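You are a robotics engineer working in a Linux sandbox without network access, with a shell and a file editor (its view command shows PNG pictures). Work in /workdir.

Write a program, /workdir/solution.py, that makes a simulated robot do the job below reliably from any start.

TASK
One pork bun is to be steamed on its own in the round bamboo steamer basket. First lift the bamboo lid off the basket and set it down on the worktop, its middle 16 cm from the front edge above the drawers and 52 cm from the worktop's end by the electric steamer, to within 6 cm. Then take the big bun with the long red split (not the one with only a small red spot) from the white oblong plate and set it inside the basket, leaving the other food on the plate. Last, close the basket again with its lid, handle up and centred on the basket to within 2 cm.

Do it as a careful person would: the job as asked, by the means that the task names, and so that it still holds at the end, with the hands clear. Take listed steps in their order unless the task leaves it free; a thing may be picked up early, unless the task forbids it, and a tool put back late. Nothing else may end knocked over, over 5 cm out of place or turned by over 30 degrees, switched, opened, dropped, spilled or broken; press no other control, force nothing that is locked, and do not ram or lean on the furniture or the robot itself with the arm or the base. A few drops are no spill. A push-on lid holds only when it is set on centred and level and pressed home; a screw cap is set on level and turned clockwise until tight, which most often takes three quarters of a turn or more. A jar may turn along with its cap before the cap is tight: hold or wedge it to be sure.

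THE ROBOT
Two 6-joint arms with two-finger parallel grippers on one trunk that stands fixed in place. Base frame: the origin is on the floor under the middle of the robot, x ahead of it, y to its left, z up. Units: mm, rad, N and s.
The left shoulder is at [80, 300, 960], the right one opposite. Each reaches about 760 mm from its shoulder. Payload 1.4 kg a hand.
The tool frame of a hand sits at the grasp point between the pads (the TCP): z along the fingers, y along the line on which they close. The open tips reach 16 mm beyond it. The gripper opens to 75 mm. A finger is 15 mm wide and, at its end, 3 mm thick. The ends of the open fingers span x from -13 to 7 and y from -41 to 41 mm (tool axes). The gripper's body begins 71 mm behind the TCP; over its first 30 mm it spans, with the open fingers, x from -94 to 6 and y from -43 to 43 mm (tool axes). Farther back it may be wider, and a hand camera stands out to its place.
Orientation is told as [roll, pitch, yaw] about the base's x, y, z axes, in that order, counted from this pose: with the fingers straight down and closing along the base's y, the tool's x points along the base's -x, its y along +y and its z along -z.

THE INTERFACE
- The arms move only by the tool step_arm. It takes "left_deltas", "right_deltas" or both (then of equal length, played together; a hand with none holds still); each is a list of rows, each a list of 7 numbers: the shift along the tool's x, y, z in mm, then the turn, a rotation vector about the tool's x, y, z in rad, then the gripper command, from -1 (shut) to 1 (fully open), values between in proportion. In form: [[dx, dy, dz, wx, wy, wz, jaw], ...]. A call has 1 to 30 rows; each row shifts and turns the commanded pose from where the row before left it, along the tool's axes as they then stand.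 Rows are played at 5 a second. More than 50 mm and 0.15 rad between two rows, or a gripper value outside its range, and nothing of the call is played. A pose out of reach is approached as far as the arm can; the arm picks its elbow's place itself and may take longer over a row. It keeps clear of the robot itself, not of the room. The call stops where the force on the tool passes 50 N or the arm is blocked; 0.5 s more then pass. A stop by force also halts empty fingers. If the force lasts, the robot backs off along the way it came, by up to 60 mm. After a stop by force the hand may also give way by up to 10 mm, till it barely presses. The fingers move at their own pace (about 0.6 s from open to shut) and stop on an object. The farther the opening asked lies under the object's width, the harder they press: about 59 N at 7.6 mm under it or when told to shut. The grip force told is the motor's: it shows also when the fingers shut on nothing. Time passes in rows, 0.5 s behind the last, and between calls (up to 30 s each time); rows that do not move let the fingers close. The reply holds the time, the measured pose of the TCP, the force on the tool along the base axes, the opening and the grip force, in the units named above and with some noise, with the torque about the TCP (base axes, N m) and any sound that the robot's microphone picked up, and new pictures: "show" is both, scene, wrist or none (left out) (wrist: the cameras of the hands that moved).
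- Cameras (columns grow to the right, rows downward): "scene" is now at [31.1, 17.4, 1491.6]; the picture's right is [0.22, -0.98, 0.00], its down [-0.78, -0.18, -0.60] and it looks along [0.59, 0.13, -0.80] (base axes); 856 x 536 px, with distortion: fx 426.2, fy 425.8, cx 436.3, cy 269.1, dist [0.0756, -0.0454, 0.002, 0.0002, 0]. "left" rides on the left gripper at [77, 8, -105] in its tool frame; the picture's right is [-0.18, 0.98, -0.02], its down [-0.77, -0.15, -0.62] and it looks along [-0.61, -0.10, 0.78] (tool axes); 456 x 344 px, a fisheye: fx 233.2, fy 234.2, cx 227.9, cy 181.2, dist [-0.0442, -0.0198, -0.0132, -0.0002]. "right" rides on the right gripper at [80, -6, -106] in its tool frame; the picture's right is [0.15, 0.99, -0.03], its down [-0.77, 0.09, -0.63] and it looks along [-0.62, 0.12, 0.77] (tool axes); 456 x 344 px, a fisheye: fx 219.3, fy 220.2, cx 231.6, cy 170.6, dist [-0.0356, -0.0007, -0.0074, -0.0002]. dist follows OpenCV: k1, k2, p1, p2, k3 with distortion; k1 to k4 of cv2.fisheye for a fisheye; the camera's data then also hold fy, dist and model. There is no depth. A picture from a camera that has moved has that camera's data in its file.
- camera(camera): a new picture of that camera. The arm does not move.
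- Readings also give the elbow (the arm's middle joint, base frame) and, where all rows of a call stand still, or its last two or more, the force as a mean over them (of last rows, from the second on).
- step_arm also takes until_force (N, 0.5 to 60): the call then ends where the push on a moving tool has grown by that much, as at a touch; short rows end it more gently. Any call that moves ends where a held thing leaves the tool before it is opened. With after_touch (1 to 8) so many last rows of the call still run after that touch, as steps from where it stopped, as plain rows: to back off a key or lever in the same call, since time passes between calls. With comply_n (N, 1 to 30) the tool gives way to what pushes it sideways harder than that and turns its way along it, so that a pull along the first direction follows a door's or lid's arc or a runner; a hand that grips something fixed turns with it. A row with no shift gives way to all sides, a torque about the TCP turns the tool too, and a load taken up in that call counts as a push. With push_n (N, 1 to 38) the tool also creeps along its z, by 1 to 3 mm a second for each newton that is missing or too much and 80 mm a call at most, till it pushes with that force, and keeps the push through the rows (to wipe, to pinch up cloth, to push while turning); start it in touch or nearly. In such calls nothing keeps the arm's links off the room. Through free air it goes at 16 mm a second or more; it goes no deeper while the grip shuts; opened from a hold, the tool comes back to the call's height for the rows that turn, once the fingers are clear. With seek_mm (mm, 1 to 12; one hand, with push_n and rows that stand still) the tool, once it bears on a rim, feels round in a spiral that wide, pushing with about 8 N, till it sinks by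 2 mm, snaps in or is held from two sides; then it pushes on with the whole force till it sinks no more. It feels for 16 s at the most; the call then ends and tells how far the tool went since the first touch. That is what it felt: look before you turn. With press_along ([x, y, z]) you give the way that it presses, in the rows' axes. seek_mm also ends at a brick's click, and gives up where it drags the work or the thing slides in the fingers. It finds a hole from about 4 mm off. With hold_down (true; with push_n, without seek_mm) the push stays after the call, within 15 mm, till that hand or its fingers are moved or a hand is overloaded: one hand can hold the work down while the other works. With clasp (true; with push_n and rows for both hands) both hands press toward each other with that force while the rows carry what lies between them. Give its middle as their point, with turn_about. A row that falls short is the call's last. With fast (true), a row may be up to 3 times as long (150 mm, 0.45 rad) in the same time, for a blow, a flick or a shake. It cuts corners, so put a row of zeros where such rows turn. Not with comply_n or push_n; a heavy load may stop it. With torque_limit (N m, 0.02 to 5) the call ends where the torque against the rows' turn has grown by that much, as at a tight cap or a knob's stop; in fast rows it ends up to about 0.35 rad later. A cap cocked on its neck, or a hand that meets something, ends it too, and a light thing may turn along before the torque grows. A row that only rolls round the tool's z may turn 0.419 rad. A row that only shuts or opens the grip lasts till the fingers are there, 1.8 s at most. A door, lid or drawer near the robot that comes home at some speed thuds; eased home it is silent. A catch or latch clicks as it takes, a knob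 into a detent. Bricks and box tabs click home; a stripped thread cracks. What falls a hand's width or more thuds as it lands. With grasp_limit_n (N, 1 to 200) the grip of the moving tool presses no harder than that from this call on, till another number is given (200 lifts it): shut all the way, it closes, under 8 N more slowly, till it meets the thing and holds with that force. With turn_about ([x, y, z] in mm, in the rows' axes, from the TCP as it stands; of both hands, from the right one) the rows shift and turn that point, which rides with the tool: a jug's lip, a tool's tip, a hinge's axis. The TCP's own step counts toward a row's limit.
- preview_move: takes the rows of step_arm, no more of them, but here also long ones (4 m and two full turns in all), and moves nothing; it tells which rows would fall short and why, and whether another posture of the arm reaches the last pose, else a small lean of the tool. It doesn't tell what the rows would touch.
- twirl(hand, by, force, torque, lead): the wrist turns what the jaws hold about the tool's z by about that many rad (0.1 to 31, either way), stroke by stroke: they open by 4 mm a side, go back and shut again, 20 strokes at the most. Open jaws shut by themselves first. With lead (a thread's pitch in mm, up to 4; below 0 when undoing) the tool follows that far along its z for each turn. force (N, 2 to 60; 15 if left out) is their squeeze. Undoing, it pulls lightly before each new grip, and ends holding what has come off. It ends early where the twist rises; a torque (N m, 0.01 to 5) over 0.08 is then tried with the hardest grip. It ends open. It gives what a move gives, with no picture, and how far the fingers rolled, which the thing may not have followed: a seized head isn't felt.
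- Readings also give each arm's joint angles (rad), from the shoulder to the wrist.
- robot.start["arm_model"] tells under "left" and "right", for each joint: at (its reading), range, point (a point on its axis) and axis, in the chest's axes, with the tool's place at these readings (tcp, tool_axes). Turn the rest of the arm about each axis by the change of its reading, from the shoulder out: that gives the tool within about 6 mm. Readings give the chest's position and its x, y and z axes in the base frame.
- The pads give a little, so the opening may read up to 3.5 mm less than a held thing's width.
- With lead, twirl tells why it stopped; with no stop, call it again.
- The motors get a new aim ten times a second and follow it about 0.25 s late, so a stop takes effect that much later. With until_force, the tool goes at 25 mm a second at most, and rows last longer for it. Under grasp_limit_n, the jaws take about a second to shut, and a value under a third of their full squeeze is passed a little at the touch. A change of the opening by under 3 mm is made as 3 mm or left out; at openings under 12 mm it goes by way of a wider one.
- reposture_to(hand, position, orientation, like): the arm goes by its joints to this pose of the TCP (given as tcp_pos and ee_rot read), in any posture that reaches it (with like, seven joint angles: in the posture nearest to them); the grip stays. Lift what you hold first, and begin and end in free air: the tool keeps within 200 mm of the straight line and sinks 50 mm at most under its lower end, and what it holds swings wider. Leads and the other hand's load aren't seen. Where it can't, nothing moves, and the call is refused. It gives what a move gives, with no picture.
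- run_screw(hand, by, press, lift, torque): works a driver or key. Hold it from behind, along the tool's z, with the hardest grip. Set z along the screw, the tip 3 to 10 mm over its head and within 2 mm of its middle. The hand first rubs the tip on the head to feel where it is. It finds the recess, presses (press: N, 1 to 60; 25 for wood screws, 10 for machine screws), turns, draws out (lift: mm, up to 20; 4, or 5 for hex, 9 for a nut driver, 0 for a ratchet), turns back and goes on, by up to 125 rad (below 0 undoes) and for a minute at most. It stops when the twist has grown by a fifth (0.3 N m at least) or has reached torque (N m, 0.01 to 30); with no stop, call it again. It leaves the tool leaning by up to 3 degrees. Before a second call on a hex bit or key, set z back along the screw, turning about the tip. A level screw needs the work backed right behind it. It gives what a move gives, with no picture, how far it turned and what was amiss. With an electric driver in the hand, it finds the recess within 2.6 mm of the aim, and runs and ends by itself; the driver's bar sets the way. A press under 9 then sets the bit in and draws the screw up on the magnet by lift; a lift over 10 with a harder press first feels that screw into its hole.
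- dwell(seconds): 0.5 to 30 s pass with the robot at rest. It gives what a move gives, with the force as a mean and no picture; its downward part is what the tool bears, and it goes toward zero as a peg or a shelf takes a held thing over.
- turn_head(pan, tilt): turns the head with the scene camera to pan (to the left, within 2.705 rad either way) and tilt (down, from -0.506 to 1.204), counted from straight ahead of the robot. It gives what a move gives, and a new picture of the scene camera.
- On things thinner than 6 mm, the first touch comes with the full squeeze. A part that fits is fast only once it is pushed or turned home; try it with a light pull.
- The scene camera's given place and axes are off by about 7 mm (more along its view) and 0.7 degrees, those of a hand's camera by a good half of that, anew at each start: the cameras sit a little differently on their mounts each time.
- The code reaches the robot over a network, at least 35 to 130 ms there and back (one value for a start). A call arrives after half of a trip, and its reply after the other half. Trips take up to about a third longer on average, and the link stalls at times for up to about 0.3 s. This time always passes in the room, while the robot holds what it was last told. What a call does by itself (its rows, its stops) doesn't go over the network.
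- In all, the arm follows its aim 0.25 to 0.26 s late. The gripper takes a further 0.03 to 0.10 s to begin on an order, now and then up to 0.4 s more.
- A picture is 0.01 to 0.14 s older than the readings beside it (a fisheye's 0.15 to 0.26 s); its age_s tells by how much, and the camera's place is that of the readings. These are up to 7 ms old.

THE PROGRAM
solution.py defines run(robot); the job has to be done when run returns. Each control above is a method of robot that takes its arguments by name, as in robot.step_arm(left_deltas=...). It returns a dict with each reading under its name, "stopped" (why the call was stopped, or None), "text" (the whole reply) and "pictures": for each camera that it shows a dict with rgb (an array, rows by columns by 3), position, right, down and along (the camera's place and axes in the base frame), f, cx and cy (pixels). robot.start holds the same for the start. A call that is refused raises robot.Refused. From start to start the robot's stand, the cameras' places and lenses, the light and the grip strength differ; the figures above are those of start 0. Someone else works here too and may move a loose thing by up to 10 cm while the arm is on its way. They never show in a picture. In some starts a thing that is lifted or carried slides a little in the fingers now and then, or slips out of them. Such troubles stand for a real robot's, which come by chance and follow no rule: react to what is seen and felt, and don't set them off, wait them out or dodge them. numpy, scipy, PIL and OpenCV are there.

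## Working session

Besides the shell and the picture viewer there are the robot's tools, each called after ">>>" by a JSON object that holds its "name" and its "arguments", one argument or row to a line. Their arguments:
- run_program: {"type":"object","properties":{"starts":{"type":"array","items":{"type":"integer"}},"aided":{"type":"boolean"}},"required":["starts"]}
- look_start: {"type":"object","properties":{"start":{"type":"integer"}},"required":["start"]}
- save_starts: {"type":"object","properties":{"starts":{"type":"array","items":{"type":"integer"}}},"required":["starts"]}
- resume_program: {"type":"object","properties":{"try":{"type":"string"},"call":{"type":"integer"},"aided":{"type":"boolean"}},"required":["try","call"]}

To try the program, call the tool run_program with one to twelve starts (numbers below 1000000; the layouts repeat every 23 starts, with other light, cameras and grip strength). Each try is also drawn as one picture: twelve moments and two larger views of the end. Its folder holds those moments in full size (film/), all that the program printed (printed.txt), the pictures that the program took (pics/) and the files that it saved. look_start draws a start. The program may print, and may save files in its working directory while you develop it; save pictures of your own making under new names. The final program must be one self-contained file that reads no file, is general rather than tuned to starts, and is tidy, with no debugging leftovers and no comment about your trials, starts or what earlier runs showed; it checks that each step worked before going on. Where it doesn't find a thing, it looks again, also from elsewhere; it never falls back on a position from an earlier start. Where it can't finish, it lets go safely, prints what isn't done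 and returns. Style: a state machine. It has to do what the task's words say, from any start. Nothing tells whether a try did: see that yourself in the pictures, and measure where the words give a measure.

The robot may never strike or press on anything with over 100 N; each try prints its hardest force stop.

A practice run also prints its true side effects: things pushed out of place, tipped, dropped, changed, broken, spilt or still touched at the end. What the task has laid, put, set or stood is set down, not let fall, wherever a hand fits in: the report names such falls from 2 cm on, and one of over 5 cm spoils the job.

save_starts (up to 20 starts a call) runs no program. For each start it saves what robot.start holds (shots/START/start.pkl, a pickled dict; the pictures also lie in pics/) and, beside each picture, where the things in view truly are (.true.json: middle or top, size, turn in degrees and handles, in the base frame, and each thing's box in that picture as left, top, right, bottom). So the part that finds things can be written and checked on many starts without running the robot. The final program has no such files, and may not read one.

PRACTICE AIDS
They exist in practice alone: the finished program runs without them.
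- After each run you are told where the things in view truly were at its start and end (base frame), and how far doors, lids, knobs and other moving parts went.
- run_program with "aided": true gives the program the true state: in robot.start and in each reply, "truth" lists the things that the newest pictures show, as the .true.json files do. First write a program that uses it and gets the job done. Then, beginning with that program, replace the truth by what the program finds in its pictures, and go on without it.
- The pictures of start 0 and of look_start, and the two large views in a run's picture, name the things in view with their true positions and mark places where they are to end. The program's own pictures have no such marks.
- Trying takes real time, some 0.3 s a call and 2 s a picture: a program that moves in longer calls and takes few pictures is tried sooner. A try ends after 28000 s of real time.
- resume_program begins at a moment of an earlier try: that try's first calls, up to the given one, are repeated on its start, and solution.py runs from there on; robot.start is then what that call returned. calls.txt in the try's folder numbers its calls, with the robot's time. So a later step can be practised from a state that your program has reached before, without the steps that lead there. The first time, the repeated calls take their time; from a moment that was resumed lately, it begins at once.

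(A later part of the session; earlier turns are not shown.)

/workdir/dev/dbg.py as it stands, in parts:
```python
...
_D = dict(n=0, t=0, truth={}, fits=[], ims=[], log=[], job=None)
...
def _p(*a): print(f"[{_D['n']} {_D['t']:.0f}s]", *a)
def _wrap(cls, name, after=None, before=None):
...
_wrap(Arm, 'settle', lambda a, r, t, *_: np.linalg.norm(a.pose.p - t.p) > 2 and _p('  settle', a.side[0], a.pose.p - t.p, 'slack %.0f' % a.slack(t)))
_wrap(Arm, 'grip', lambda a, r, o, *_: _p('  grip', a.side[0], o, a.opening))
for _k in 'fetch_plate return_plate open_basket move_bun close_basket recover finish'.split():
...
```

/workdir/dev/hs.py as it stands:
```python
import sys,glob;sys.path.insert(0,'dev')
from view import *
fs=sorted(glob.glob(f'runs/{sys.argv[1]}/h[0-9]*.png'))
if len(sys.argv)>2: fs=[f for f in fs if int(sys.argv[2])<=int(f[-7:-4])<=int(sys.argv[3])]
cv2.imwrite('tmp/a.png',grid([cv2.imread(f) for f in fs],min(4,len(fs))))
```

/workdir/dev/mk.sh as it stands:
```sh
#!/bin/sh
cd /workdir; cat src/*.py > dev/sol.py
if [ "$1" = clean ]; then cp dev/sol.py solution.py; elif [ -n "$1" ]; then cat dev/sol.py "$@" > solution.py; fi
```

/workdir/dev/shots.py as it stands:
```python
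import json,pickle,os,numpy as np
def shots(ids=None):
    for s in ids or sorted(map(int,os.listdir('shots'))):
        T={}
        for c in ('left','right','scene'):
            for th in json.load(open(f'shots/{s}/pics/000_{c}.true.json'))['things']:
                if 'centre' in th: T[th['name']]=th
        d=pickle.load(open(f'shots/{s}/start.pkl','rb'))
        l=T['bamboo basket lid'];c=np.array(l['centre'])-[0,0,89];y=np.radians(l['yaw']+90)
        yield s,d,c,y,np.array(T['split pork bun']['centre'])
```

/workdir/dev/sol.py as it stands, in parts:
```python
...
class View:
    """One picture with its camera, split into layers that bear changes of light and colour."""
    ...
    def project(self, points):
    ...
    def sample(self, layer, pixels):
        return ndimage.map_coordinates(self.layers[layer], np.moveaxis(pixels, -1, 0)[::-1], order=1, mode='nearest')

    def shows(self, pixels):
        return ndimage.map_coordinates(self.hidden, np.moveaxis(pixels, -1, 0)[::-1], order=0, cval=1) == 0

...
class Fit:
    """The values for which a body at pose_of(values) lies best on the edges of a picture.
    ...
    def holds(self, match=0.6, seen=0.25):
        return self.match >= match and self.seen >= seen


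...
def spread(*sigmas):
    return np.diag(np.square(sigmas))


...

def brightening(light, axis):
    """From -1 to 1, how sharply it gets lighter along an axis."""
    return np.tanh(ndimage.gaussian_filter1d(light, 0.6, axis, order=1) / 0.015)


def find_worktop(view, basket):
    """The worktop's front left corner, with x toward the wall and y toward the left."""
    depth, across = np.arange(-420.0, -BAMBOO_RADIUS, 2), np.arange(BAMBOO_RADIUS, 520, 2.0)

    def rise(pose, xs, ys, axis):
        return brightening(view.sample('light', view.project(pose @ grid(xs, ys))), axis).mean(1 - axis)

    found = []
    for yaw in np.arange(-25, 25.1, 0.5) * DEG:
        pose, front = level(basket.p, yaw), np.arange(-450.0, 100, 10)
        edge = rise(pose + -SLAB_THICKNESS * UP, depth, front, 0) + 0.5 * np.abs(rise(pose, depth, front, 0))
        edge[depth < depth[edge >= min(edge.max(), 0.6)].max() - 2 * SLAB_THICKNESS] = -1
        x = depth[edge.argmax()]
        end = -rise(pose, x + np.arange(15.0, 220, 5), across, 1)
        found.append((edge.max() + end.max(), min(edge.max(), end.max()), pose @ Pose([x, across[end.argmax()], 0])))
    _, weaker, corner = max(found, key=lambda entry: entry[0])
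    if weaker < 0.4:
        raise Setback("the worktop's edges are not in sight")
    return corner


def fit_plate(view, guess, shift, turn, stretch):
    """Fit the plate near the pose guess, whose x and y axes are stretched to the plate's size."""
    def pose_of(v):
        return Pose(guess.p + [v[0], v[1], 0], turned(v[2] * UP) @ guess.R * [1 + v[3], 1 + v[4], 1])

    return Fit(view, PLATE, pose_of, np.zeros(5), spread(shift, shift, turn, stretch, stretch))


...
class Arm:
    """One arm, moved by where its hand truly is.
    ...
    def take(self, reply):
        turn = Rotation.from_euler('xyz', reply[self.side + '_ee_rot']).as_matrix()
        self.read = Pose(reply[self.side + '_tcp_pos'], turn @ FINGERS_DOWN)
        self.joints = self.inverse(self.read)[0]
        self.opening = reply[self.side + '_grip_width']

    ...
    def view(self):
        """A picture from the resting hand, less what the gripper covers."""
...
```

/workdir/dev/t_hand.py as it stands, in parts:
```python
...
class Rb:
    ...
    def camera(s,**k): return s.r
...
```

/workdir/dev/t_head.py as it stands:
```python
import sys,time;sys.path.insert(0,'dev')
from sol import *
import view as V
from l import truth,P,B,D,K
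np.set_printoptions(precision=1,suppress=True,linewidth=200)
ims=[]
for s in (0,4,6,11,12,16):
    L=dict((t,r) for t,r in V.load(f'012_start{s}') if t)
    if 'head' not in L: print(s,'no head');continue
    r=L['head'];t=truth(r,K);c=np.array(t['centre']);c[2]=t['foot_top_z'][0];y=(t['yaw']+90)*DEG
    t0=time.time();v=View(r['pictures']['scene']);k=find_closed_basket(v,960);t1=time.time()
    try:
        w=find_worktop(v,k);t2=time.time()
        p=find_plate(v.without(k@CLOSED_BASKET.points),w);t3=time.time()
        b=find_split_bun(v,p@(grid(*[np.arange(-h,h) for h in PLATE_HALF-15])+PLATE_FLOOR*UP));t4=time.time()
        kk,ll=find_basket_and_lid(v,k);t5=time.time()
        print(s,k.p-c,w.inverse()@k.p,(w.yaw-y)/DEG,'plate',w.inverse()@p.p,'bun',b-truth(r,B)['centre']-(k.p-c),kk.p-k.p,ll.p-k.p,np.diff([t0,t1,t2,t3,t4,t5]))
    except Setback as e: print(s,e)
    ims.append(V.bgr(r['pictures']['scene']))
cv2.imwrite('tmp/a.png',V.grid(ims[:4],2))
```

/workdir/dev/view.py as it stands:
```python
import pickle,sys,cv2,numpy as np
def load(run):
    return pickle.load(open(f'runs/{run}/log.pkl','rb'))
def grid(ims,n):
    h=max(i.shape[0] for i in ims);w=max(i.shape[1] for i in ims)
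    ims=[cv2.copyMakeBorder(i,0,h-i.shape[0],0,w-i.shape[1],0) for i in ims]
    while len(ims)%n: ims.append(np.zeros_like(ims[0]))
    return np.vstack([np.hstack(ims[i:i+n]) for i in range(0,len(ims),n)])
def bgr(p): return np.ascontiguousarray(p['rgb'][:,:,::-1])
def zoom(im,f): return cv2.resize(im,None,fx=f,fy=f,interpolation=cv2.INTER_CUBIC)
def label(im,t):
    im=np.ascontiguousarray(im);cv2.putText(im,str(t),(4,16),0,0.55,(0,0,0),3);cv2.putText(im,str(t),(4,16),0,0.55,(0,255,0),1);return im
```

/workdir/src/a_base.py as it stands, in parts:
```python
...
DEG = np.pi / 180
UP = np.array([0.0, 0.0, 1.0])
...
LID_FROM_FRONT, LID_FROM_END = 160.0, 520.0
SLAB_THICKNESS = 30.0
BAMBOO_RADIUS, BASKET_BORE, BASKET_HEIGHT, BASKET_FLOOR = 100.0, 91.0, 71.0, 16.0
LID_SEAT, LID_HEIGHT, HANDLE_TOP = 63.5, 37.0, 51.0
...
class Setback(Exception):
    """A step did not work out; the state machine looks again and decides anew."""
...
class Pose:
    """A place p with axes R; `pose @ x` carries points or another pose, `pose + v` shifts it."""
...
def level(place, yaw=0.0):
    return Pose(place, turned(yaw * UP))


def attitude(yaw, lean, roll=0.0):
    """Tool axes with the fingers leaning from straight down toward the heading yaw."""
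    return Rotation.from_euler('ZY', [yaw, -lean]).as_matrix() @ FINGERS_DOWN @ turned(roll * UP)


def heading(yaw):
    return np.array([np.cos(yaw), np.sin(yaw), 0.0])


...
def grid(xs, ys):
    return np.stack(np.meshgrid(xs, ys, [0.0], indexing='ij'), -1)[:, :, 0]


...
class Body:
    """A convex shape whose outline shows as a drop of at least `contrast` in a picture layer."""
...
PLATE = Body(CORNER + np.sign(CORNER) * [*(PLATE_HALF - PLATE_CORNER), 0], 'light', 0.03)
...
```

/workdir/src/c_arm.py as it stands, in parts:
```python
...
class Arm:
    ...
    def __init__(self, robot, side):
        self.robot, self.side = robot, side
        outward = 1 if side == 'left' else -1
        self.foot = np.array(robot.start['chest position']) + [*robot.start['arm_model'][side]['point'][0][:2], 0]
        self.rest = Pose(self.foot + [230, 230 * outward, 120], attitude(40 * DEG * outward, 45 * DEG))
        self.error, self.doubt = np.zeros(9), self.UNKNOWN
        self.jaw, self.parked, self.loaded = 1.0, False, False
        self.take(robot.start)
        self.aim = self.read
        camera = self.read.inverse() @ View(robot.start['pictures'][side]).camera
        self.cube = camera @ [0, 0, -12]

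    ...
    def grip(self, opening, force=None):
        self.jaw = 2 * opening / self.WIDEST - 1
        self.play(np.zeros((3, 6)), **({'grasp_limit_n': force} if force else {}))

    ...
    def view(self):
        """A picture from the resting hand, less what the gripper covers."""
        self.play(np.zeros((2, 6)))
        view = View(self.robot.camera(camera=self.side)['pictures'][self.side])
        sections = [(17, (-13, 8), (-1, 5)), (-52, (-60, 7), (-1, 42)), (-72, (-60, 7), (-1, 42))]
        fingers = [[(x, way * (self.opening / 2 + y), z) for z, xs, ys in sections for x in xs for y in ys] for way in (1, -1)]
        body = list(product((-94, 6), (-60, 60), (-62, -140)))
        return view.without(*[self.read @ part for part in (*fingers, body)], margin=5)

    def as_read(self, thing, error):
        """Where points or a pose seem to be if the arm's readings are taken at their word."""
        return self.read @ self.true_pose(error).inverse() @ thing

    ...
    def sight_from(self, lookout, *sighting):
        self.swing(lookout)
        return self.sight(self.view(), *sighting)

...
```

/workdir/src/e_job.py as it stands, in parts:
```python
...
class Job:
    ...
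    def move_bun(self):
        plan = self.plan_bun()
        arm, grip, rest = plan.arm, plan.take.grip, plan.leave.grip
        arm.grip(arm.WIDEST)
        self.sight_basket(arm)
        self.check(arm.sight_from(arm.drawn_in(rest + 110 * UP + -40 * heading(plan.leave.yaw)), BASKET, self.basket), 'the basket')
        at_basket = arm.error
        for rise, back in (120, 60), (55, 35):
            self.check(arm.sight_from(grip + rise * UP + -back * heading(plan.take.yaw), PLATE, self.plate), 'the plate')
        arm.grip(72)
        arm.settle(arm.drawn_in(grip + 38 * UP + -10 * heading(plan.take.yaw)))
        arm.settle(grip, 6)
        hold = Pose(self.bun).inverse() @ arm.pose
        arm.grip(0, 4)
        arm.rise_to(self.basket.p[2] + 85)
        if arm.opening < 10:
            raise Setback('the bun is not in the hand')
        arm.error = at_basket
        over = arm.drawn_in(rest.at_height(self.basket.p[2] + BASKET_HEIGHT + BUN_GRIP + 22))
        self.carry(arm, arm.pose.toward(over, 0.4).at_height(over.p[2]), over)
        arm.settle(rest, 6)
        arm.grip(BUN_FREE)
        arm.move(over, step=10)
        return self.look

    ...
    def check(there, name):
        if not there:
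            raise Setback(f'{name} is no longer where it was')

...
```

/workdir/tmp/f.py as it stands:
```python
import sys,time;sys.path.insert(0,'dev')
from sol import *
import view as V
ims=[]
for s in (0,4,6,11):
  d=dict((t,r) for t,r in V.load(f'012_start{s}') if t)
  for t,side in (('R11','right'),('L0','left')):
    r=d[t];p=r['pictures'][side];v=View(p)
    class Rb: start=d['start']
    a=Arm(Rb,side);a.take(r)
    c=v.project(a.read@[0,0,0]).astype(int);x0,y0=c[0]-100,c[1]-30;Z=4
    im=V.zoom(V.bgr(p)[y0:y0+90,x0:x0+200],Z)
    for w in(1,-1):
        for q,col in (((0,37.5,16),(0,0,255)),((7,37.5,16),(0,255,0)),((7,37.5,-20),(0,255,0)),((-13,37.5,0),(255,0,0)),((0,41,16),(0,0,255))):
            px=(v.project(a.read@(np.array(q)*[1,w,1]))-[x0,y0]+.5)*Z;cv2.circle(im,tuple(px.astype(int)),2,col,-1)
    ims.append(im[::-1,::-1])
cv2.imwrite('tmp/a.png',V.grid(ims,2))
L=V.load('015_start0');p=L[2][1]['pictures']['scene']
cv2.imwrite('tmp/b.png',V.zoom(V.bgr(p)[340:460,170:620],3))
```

View /workdir/tmp/a.png

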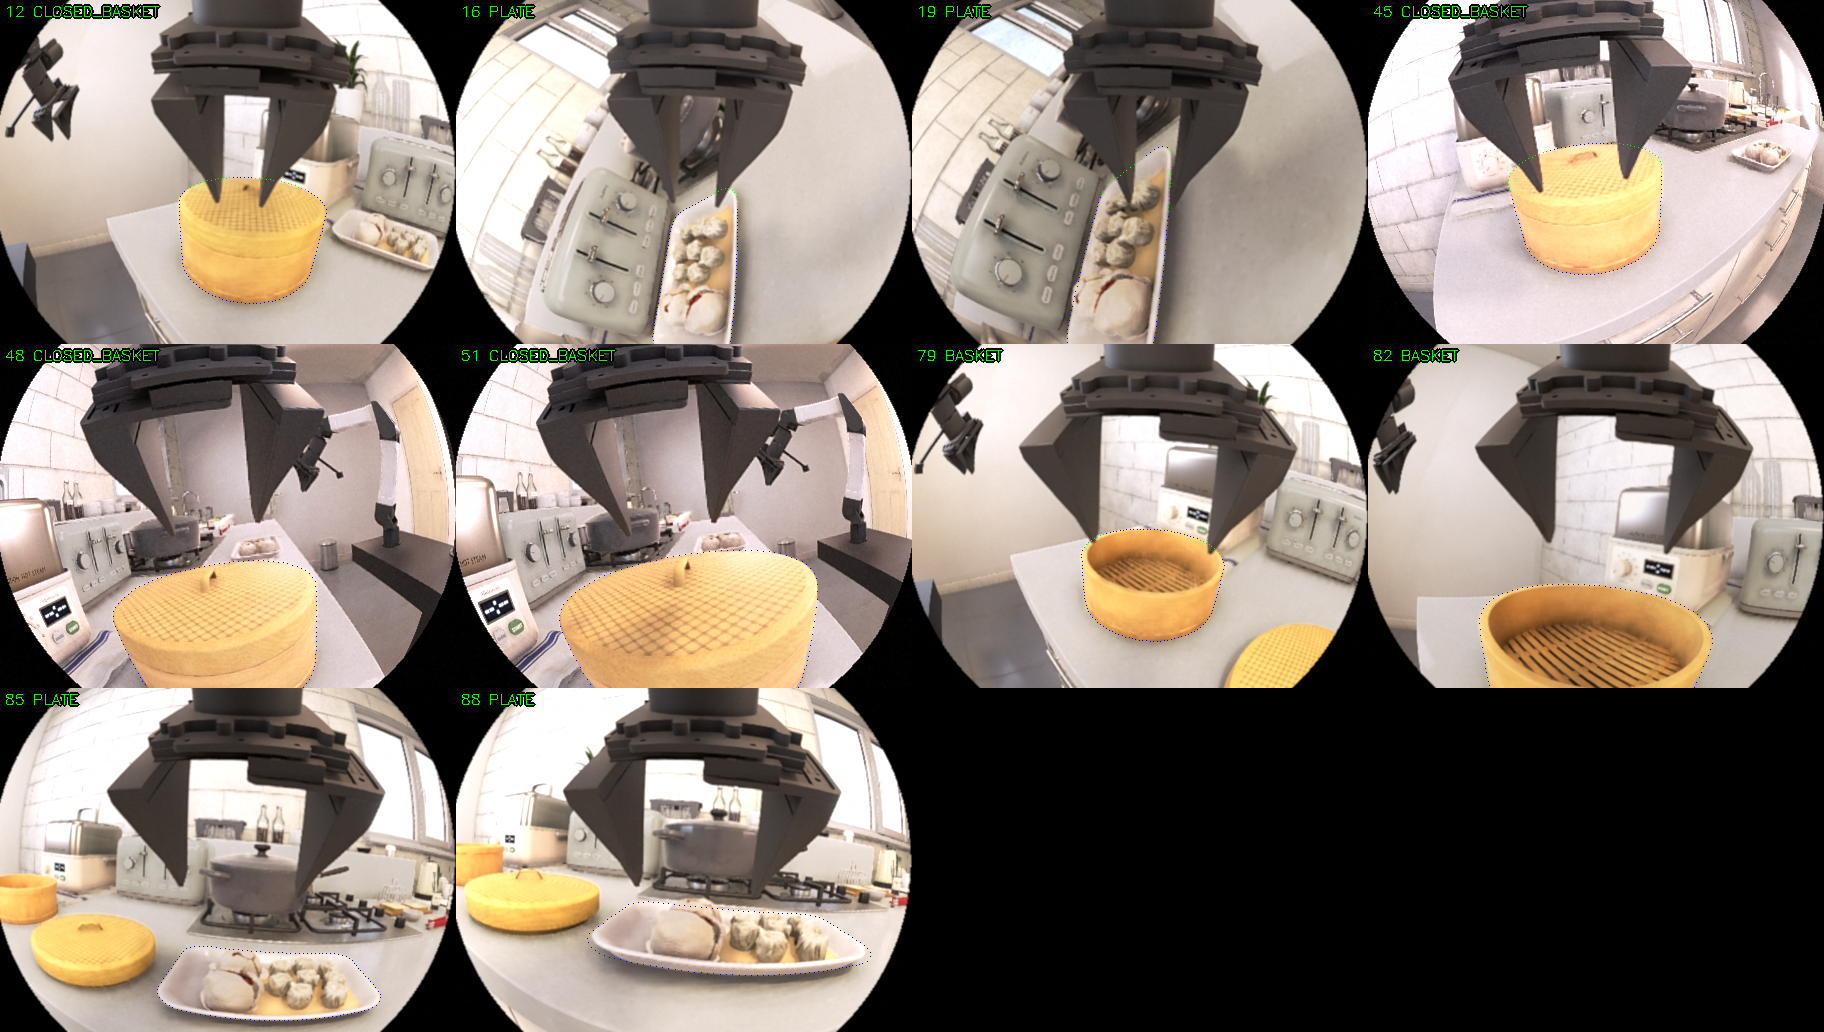

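View /workdir/tmp/b.png

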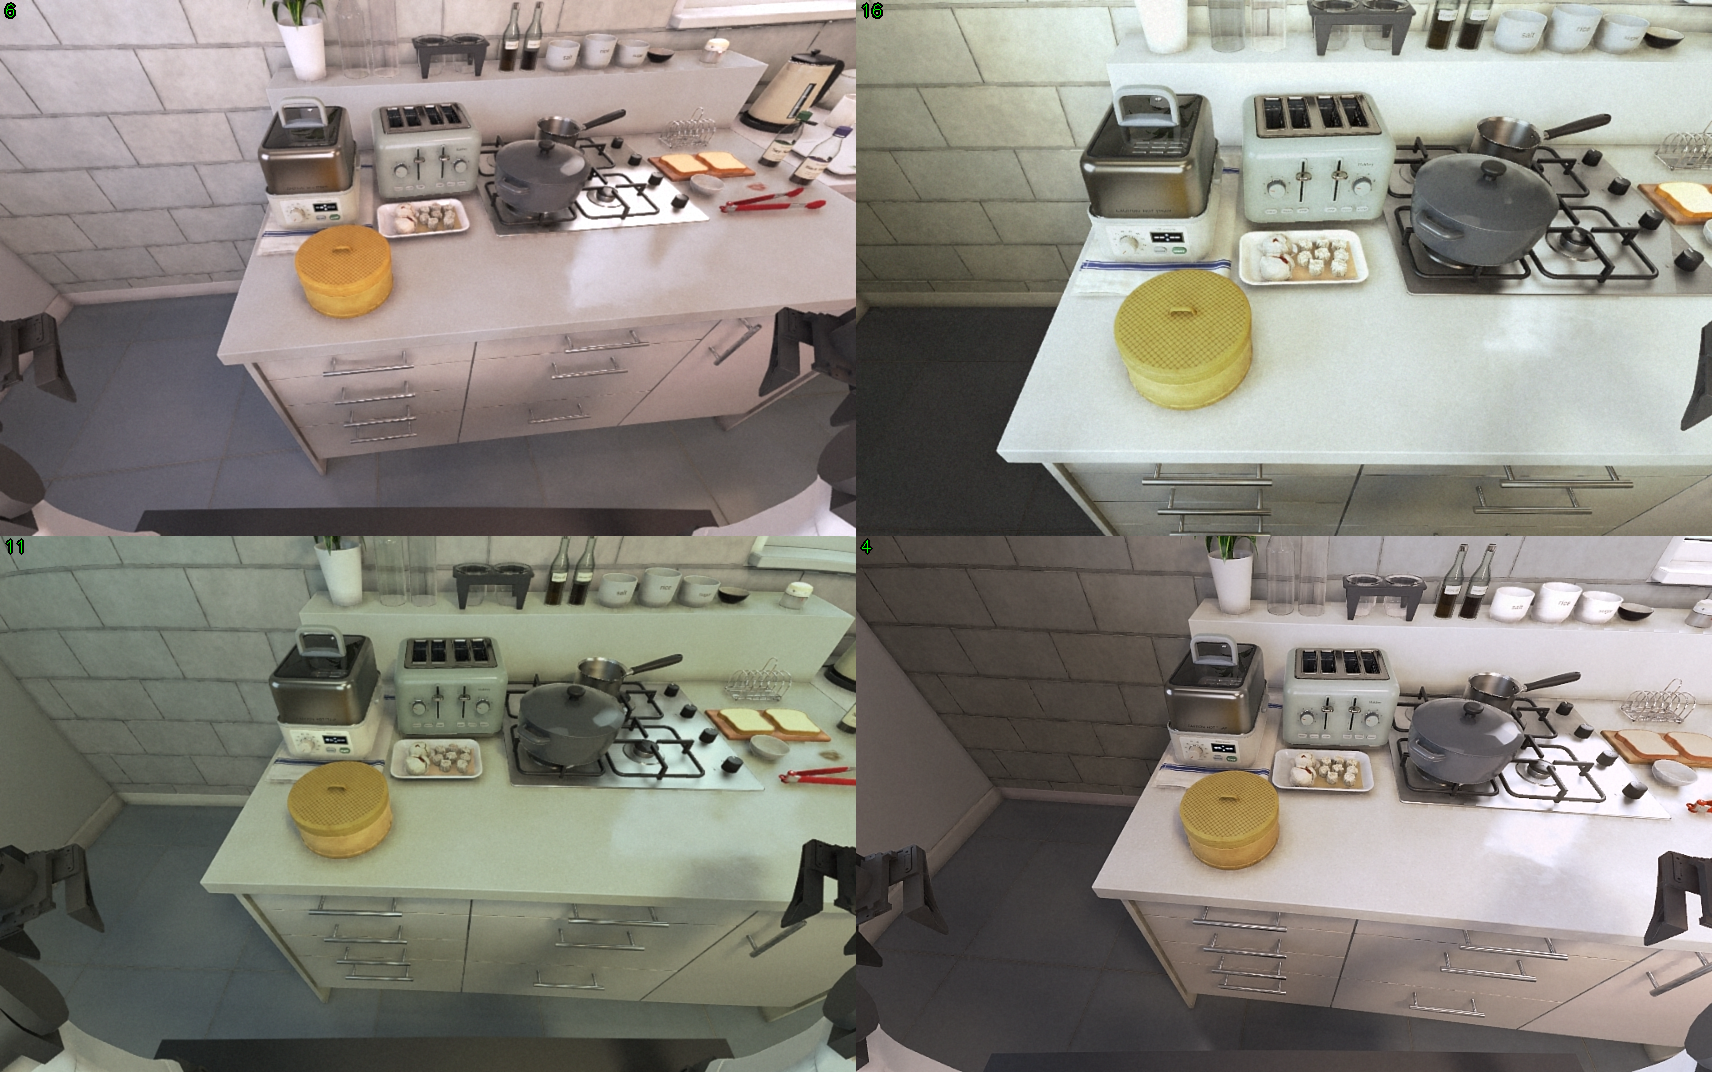

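```bash
cd /workdir && sed -i "s/    r=d\[t\];/    if t not in d: continue\n    r=d[t];/; s/for s in (0,4,6,11)/for s in (0,4,16)/" tmp/f.py && python3 tmp/f.py && echo ok
```

```text
ok
```

View /workdir/tmp/a.png

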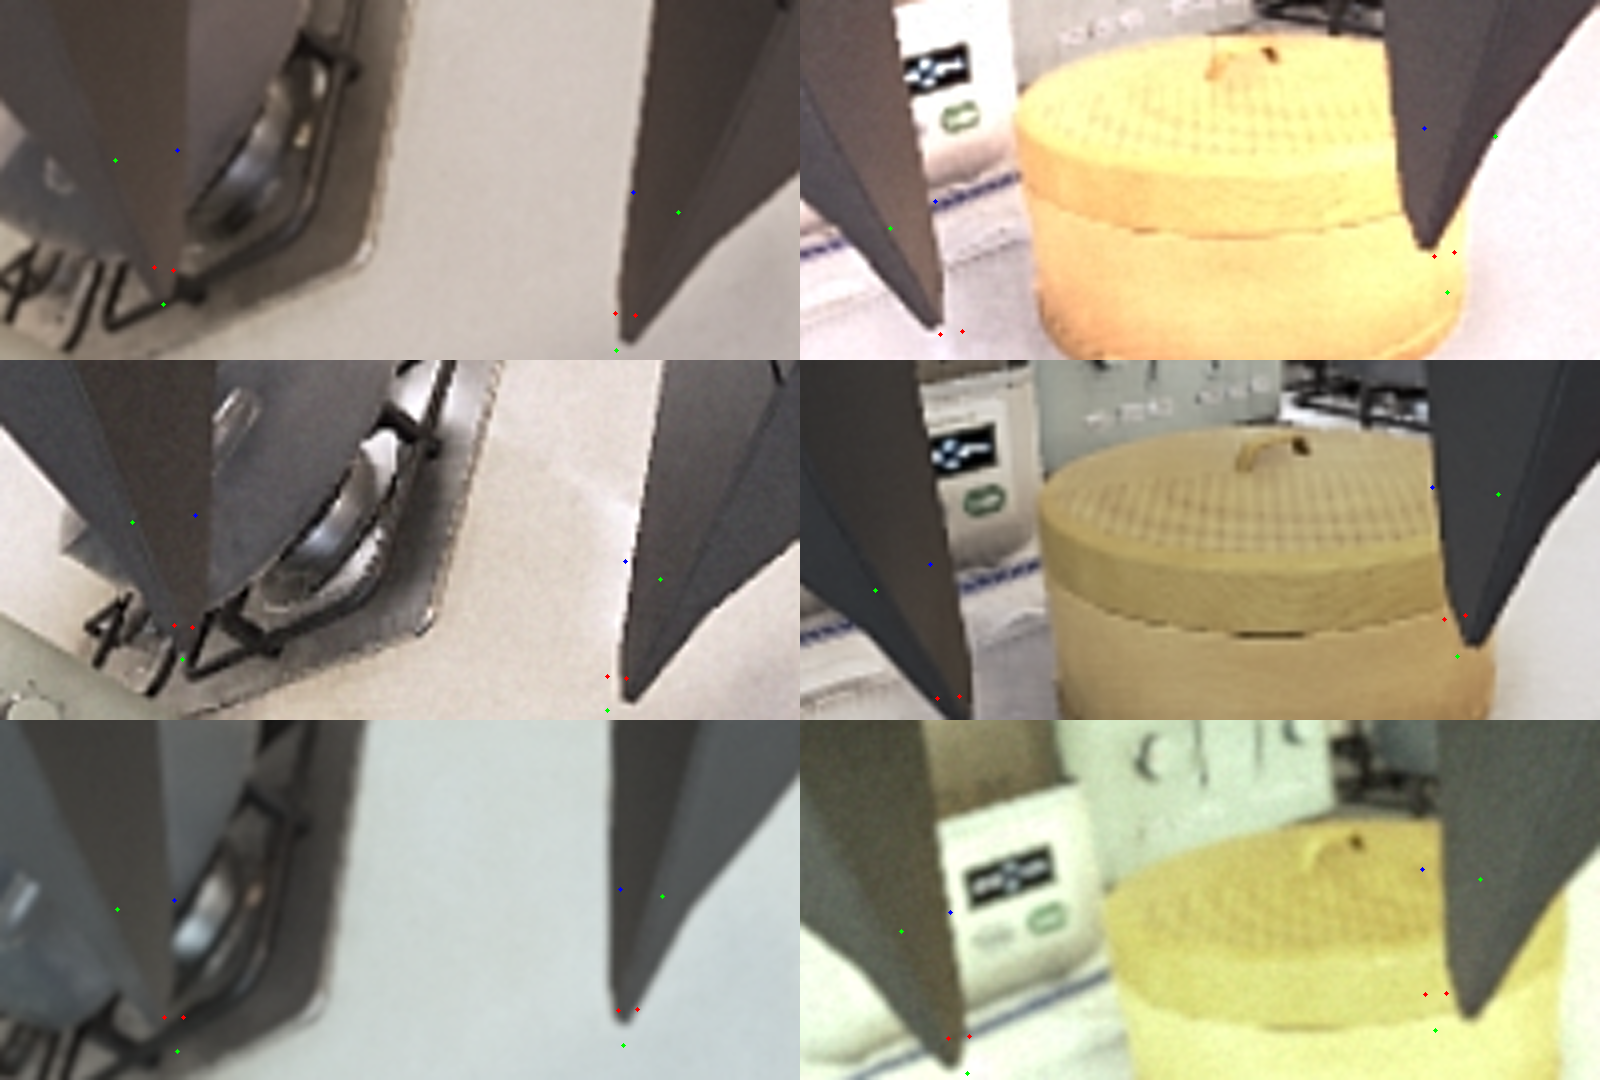

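View /workdir/tmp/b.png

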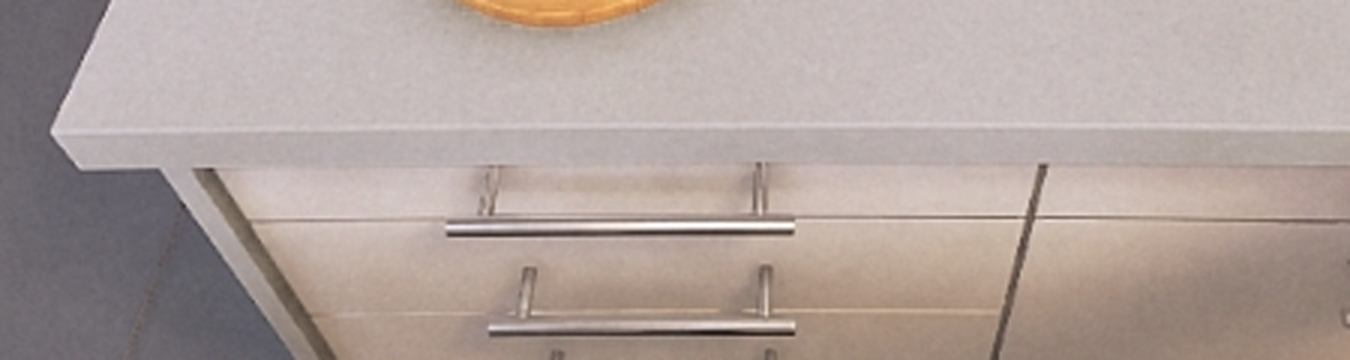

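```bash
cd /workdir && python3 - <<'E'
s=open('src/b_vision.py').read()
a=s.index('def find_worktop');b=s.index('def fit_plate')
s=s[:a]+'''def find_worktop(view, basket):
    """The worktop's front left corner, with x toward the wall and y toward the left.

    The worktop's end shows against the darker floor, and that edge stops at the front.
    """
    depth, across = np.arange(-420.0, 40, 2), np.arange(BAMBOO_RADIUS, 520, 2.0)

    def light(yaw, xs, ys):
        return view.sample('light', view.project(level(basket.p, yaw) @ grid(xs, ys)))

    found = []
    for yaw in np.arange(-25, 25.1, 0.5) * DEG:
        front = brightening(light(yaw, depth[depth < -BAMBOO_RADIUS], np.arange(-450.0, 100, 10)), 0).mean(1)
        end = -brightening(light(yaw, depth[depth > -140], across), 1, 0.05).mean(0)
        found.append((np.abs(front).max() + end.max(), end.max(), yaw, across[end.argmax()]))
    _, strength, yaw, y = max(found)
    edge = -brightening(light(yaw, depth, y + np.arange(-4, 5, 2.0)), 1, 0.05).min(1)
    x = depth[np.cumsum(edge - strength * 0.7).argmin()]
    if strength < 0.4 or not view.shows(view.project(level(basket.p, yaw) @ [[x - 20, y + 20, 0]])).all():
        raise Setback("the worktop's corner is not in sight")
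    return level(basket.p, yaw) @ Pose([x, y, 0])


'''+s[b:]
s=s.replace('def brightening(light, axis):','def brightening(light, axis, contrast=0.015):').replace('order=1) / 0.015)','order=1) / contrast)')
open('src/b_vision.py','w').write(s)
s=open('src/a_base.py').read()
s=s.replace('SLAB_THICKNESS = 30.0\n','')
open('src/a_base.py','w').write(s)
E
dev/mk.sh; OMP_NUM_THREADS=1 python3 dev/t_head.py | cut -c1-90
cat > tmp/f.py <<'E'
import sys,time;sys.path.insert(0,'dev')
from sol import *
import view as V
from shots import *
from scipy.optimize import minimize
np.set_printoptions(precision=1,suppress=True,linewidth=200)
def prep(start,r,side):
    class Rb: pass
    Rb.start=start;a=Arm(Rb,side);a.take(r);return View(r['pictures'][side]),a.read,a.opening
data=[]
for s in (0,4,6,11,16):
  d=dict((t,r) for t,r in V.load(f'012_start{s}') if t)
  for t,side in (('R5','right'),('L0','left')):
    if t in d: data.append(prep(d['start'],d[t],side))
def fingers(g):
    return {w:Body(np.array([(x,w*y,z) for z,xs,t in ((16,g[0:2],g[2]),(-12,g[3:5],g[5])) for x in xs for y in (0,t)],float),'light',-0.08) for w in (1,-1)}
def fit(F,v,read,o,tries=100,g=np.zeros(3)):
    c=spread(3,3,3);sc=[]
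    for w in (1,-1):
        f=Fit(v,F[w],lambda u:read@Pose(u+[0,w*o/2,0]),g,c,tries);g,c=f.values,f.covariance;sc+=[f.score,f.match*100]
    return g,np.array(sc)
g0=np.array([-2,3,2.5,-16,5,5.]);F=fingers(g0)
G=[fit(F,*d) for d in data]
for g in G:print(*g)
def cost(u):
    F=fingers(np.r_[u[0],3,u[1],u[2],5,u[3]]);return -np.mean([fit(F,*d,1,g[0])[1][::2].sum() for d,g in zip(data,G)])
u=g0[[0,2,3,5]]
r=minimize(cost,u,method='Nelder-Mead',options=dict(maxfev=120,initial_simplex=np.r_[[u],u+np.diag([-3,1,-5,1.5])]));print(r.x,r.fun)
u=r.x;F=fingers(np.r_[u[0],3,u[1],u[2],5,u[3]])
for d in data:print(*fit(F,*d))
R=np.array([np.r_[fit(F,*prep(d,d,side))] for s,d,*_ in shots() for side in('left','right')])
ok=(R[:,4]>65)&(R[:,6]>65);print(ok.sum(),R[ok].mean(0),R[ok].std(0))
E
OMP_NUM_THREADS=1 python3 tmp/f.py
```

```text
0 [-4.6  7.6  3.6] [ 166. -246.    0.] 0.0 plate [ 374.8 -434.6    0. ] bun [  0.6   0.5 -
4 [-10.6   2.5   3.1] [ 166. -248.    0.] -0.4999999999999999 plate [ 375.8 -436.7    0. ]
6 [ 5.3 -5.6  1.8] [ 168. -246.    0.] 0.4999999999999999 plate [ 376.2 -436.8    0. ] bun
11 [ 7.4 -5.6 -1.5] [ 164. -246.    0.] 0.0 plate [ 376.4 -436.1    0. ] bun [  7.4  -1.5 
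12 no head
16 [  3.2 -14.5 -10.7] [ 166. -248.    0.] 0.5 plate [ 377. -438.    0.] bun [  3.4  -1.6 
[ 0.9 -0.5  8.5] [46.9 49.2 27.2 27.5]
[-4.5  2.6  7. ] [48.  46.7 37.8 40.8]
[ 5.6 -4.3  3.2] [49.1 50.8 23.4 22.5]
[ 1.4 -2.2  7. ] [41.5 41.7 35.5 34.2]
[ 0.7 -1.2  6.6] [43.2 41.7 42.3 46.7]
[5.8 1.8 2.2] [44.2 45.  43.7 42.5]
[0.9 4.2 5.7] [44.5 43.3 38.1 39.2]
[0.8 1.4 2.7] [38.6 38.3 37.2 36.7]
[ 6.8 -1.5  0.3] [46.2 50.8 44.  40. ]
[  9.9   3.2 -21.4  12.8] -126.41725716469253
[-5.7 -0.1  1.7] [70.5 65.8 51.5 50.8]
[-11.3   2.6  -0.9] [64.9 65.8 65.5 64.2]
[-5.  -1.5  1. ] [72.7 68.3 32.6 33.3]
[-5.6 -2.1  1.6] [69.5 65.  66.8 65. ]
[-6.2 -1.1  0.3] [75.5 69.2 65.1 63.3]
[-0.7  1.8 -5.8] [73.  67.5 69.7 65. ]
[-6.   4.5 -0.2] [68.2 61.7 52.4 53.3]
[-6.5  1.8 -3. ] [69.1 64.2 42.6 40. ]
[ 0.2 -1.5 -7.9] [75.3 70.  64.6 61.7]
63 [-5.8 -0.3  0.2 73.1 68.6 71.3 69.1] [3.3 2.  3.2 2.3 1.3 3.8 1.8]
```

```bash
cd /workdir && python3 - <<'E'
s=open('src/a_base.py').read()
s=s.rstrip('\n')+'''
FINGERTIP = np.array([*product((-3, 4), (0, 3), [16]), *product((-27, -1), (0, 13), [-12])], float)


'''
open('src/a_base.py','w').write(s)
s=open('src/c_arm.py').read()
s=s.replace('''        view = View(self.robot.camera(camera=self.side)['pictures'][self.side])
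''','''        view = View(self.robot.camera(camera=self.side)['pictures'][self.side])
        if not self.mount.any():
            self.mount = self.mount_error(view)
        view.camera += self.read.R @ self.mount
''')
s=s.replace('''    def as_read(self''','''    def mount_error(self, view):
        """How far, in tool axes, the camera sits from its given place, as the fingertips show it."""
        shift, doubt = np.zeros(3), spread(3, 3, 3)
        for way in 1, -1:
            finger = Body(FINGERTIP * [1, way, 1], 'light', -0.08)
            fit = Fit(view, finger, lambda v: self.read @ Pose([0, way * self.opening / 2, 0] - v), shift, doubt)
            if not fit.holds(0.55):
                return np.zeros(3)
            shift, doubt = fit.values, fit.covariance
        return shift

    def as_read(self''')
s=s.replace("self.error, self.doubt = np.zeros(9), self.UNKNOWN","self.error, self.doubt, self.mount = np.zeros(9), self.UNKNOWN, np.zeros(3)")
s=s.replace("self.jaw = 2 * opening / self.WIDEST - 1","self.jaw = min(2 * opening / self.WIDEST - 1, 1)")
open('src/c_arm.py','w').write(s)
s=open('src/e_job.py').read()
s=s.replace('''        for rise, back in (120, 60), (55, 35):
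            self.check(arm.sight_from(grip + rise * UP + -back * heading(plan.take.yaw), PLATE, self.plate), 'the plate')
''','''        for rise, back in (125, 50), (85, 30):
            lookout = Pose(grip.p + rise * UP - back * heading(plan.take.yaw), attitude(plan.take.yaw, plan.take.lean - 8 * DEG))
            self.check(arm.sight_from(lookout, PLATE, self.plate), 'the plate')
''')
open('src/e_job.py','w').write(s)
s=open('dev/dbg.py').read()
s=s.replace("_wrap(Arm, 'grip'","_wrap(Arm, 'mount_error', lambda a, r, *_: _p('  mount', a.side[0], r, ['%.2f' % f.match for f in _D['fits'][-2:]]))\n_wrap(Arm, 'grip'")
open('dev/dbg.py','w').write(s)
E
dev/mk.sh dev/dbg.py; python3 -c "import solution"
```

```text
(no output)
```

>>> {"name": "run_program", "arguments": {
  "starts": [0],
  "aided": true
}}

```text
start 0: the program ran to its end; ended at 319 s after 200 calls; force stops 0; side effects: none; picture: runs/016_start0/film.png
truly, at the start (base frame, mm): bamboo basket lid middle [542.0, 127.0, 991.0], turned -90.0 degrees; front worktop strip top [514.0, -453.0, 902.0], turned -90.0 degrees; split pork bun middle [720.0, -17.0, 925.0]; bamboo steamer middle [542.0, 127.0, 938.0], turned -90.0 degrees; top middle unit pan drawer middle [624.0, -455.0, 772.0], slid to 0.0 (shut 0.0, open 475.0); top left unit drawer middle [630.0, 95.0, 772.0], slid to 0.0 (shut 0.0, open 475.0); steamer timer knob middle [724.0, 250.0, 975.0], turned to 0.0 degrees (shut 0.0, open 270.0); keep-warm button middle [731.0, 197.0, 957.0], slid to -0.0 (shut 0.0, open 2.0); shumai dumpling middle [720.0, -131.0, 920.0]
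truly, at the end (base frame, mm): bamboo basket lid middle [543.0, 127.0, 991.0], turned -20.0 degrees; front worktop strip top [514.0, -453.0, 902.0], turned -90.0 degrees; bamboo steamer middle [543.0, 127.0, 938.0], turned -89.0 degrees
truly, parts that move: top middle unit pan drawer slides from 0 (shut) to 475 (open) mm: 0 at the start, 0 to 0 on the way, 0 at the end; top left unit drawer slides from 0 (shut) to 475 (open) mm: 0 at the start, 0 to 0 on the way, 0 at the end; steamer timer knob turns from 0 (shut) to 270 (open) degrees: 0 at the start, 0 to 0 on the way, 0 at the end; keep-warm button slides from 0 (shut) to 2 (open) mm: -0 at the start, -0 to -0 on the way, -0 at the end; start button slides from 0 (shut) to 2 (open) mm: -0 at the start, -0 to -0 on the way, -0 at the end; left browning dial turns from 0 (shut) to 240 (open) degrees: 48 at the start, 48 to 48 on the way, 48 at the end; left stop button slides from 0 (shut) to 2 (open) mm: -0 at the start, -0 to -0 on the way, -0 at the end; right stop button slides from 0 (shut) to 2 (open) mm: -0 at the start, -0 to -0 on the way, -0 at the end
{'fetch_plate': 1, 'open_basket': 1, 'move_bun': 1, 'close_basket': 1, 'return_plate': 1}
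```

```bash
cd /workdir && cut -c1-190 runs/016_start0/out.txt | sed 's/ err .*//' | grep -v 'grip . [1-9]'; python3 dev/hs.py 016_start0 80 200
```

```text
[8 13s]   basket [ 165.9 -246.    -0. ] lid [ 165.5 -246.2   63.5] [-0.  0.] strap 88 plate [ 374.5 -434.5] 2.2 bun [ 345.3 -389.6    6. ]
[8 13s]   truth D [ 170.5 -253.7   85.3] y-90.0 t0 B [ 348.5 -397.7   19.3] yNone t K [ 170.5 -253.7   32.3] y-90.0 t0
[8 13s]   plan_bun_move right m -38 take m-38 y24 l54 leave m12 y42 l50
[8 13s] FETCH_PLATE
[8 13s]   plan_plate_slide right m 14
[12 24s]   mount r [0. 0. 0.] ['0.65', '0.51']
[12 24s]   sight r CLOSED_BASKET True 1.00 0.77 chi 0.9 d [-6.9  6.5  3.6]
[16 32s]   mount r [0. 0. 0.] ['1.00', '0.39']
[16 32s]   sight r PLATE True 1.00 0.68 chi 1.2 d [-3.3  2.4  0.9]
[19 35s]   mount r [0.5 0.4 0. ] ['0.57', '0.58']
[19 35s]   sight r PLATE True 0.94 0.54 chi 0.2 d [-0.1 -1.3  0.6]
[26 41s]   touch r True [-0.2  0.7  0.8]
[30 45s]   settle r [-0.8 -1.5 -2.2] slack 57
[34 51s]   grip r 0 4.8
[42 73s]   basket [ 165.8 -245.9   -0. ] lid [ 165.  -246.2   63.5] [-0.  0.] strap 88 plate [ 159.6 -773.3] 0.4 bun [ 129.5 -725.3    6. ]
[42 73s]   truth D [ 170.5 -253.7   85.3] y-90.0 t0 B [ 128.5 -734.7   19.3] yNone t K [ 170.5 -253.7   32.3] y-90.0 t0 P [ 159.5 -783.7    8.3] y-90.0 t0
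[42 73s] OPEN_BASKET
[42 73s]   plan_lid_move left m 17 take m17 y280 l54 leave m19 y-43 l54
[46 81s]   mount l [ 5.7 -2.6  1.9] ['0.69', '0.68']
[46 81s]   sight l CLOSED_BASKET True 1.00 0.76 chi 1.7 d [-7.7  8.6 -4.9]
[49 88s]   sight l CLOSED_BASKET True 0.93 0.70 chi 0.9 d [ 1.3 -0.1  4.7]
[52 90s]   sight l CLOSED_BASKET True 0.85 0.67 chi 1.0 d [-0.4  3.4 -2.2]
[56 95s]   settle l [-1.2 -0.2  5.2] slack 22
[61 99s]   touch l True [-0.5 -1.5  3.1]
[63 102s]   grip l 0 7.6
[67 106s]   settle l [-0.1 -0.  -6.4] slack 8
[72 114s]   touch l True [ 0.6 -1.1  5.6]
[78 125s]   basket [ 165.9 -246.4   -0. ] lid [ 163.2 -519.1    0. ] [-0.  0.] strap -40 plate [ 159.6 -773.3] 0.5 bun [ 129.6 -726.3    6. ]
[78 125s]   truth D [ 165.5 -528.7   22.3] y-44.0 t0 B [ 128.5 -734.7   19.3] yNone t K [ 171.5 -253.7   32.3] y-89.0 t0 P [ 159.5 -783.7    8.3] y-90.0 t0
[78 125s] MOVE_BUN
[78 125s]   plan_bun_move right m 19 take m34 y0 l48 leave m11 y42 l52
[82 134s]   sight r BASKET True 1.00 0.85 chi 0.3 d [ 1.9 -0.9 -0.7]
[85 138s]   sight r BASKET True 0.99 0.62 chi 0.3 d [ 0.3 -0.8 -0.8]
[88 143s]   sight r PLATE True 0.97 1.00 chi 2.1 d [1.3 3.2 3.9]
[91 146s]   sight r PLATE True 0.97 1.00 chi 0.6 d [ 0.4 -1.6  1. ]
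[97 156s]   grip r 0 33.6
[108 181s]   basket [ 165.9 -246.4   -0. ] lid [ 163.2 -519.1   -0. ] [-0.  0.] strap -40 plate [ 159.6 -773.3] 0.5 bun True
[108 181s]   truth D [ 165.5 -528.7   22.3] y-44.0 t0 B [ 174.5 -250.7   29.3] yNone t K [ 171.5 -253.7   32.3] y-89.0 t0 P [ 159.5 -783.7    8.3] y-90.0 t0
[108 181s] CLOSE_BASKET
[108 181s]   plan_lid_move left m 20 take m20 y-40 l54 leave m90 y-19 l54
[112 189s]   sight l BASKET True 1.00 0.83 chi 0.7 d [-0.5 -2.6 -0.5]
[115 193s]   sight l LID True 1.00 0.64 chi 2.1 d [ 2.1  2.8 -3.4]
[118 196s]   sight l LID True 0.93 0.82 chi 0.1 d [-0.4 -0.6  0.9]
[124 202s]   touch l True [ 0.6 -0.6  4.1]
[126 205s]   grip l 0 7.6
[139 226s]   sight r BASKET True 1.00 0.66 chi 0.2 d [-0.4 -0.   1.7]
[139 226s]   watch 0.90 0.26 guess [ 0.1  0.2 94.8] seen [ 0.3  0.2 94.7] [ 0.5 -0.9] true (array([-1., -3., 85.]), 0)
[145 231s]   sight r BASKET True 1.00 0.62 chi 0.0 d [-0.2 -0.1  0.1]
[145 231s]   watch 1.00 0.28 guess [ 0.5  0.3 80. ] seen [ 1.7 -1.6 81.1] [-0.3  0.1] true (array([ 1., -2., 72.]), 1)
[149 234s]   sight r BASKET True 1.00 0.61 chi 0.0 d [-0.1 -0.2  0.2]
[149 234s]   watch 0.91 0.28 guess [ 0.2 -0.4 77.7] seen [ 0.9 -1.7 78.3] [-0.4  0.7] true (array([-2., -2., 68.]), 1)
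[153 238s]   settle l [1.3 0.7 2.5] slack 112
[155 239s]   sight r BASKET True 1.00 0.62 chi 0.0 d [ 0.   0.1 -0.1]
[155 239s]   watch 0.94 0.28 guess [ 1.6  0.6 81.1] seen [ 1.5  0.9 81.9] [-0.2 -0.3] true (array([-1.,  1., 71.]), 1)
[161 244s]   touch l True [ 1.7 -1.4 -0.8]
[169 260s]   basket [ 166.2 -245.8   -0. ] lid [ 165.7 -245.9   63.5] [-0.  0.] strap -16 plate [ 159.6 -773.3] 0.5 bun True
[169 260s]   truth D [ 171.5 -253.7   85.3] y-20.0 t0 B [ 174.5 -250.7   29.3] yNone t K [ 171.5 -253.7   32.3] y-89.0 t0 P [ 159.5 -783.7    8.3] y-90.0 t0
[169 260s] RETURN_PLATE
[169 260s]   plan_plate_slide right m 14
[173 271s]   sight r CLOSED_BASKET True 1.00 0.76 chi 0.4 d [ 1.2  1.7 -1.2]
[176 277s]   sight r PLATE True 0.96 0.69 chi 2.6 d [-0.9  2.2  4.6]
[179 280s]   sight r PLATE True 0.92 0.53 chi 0.5 d [ 1.  -1.8  0.4]
[187 288s]   touch r True [-0.   0.2  1.4]
[191 294s]   grip r 0 5.0
[200 319s]   basket [ 166.3 -245.9   -0. ] lid [ 165.9 -246.1   63.5] [-0.  0.] strap -16 plate [ 373.  -440.6] 1.8 bun True
[200 319s]   truth D [ 171.5 -253.7   85.3] y-20.0 t0 K [ 171.5 -253.7   32.3] y-89.0 t0
[200 319s] FINISH
```

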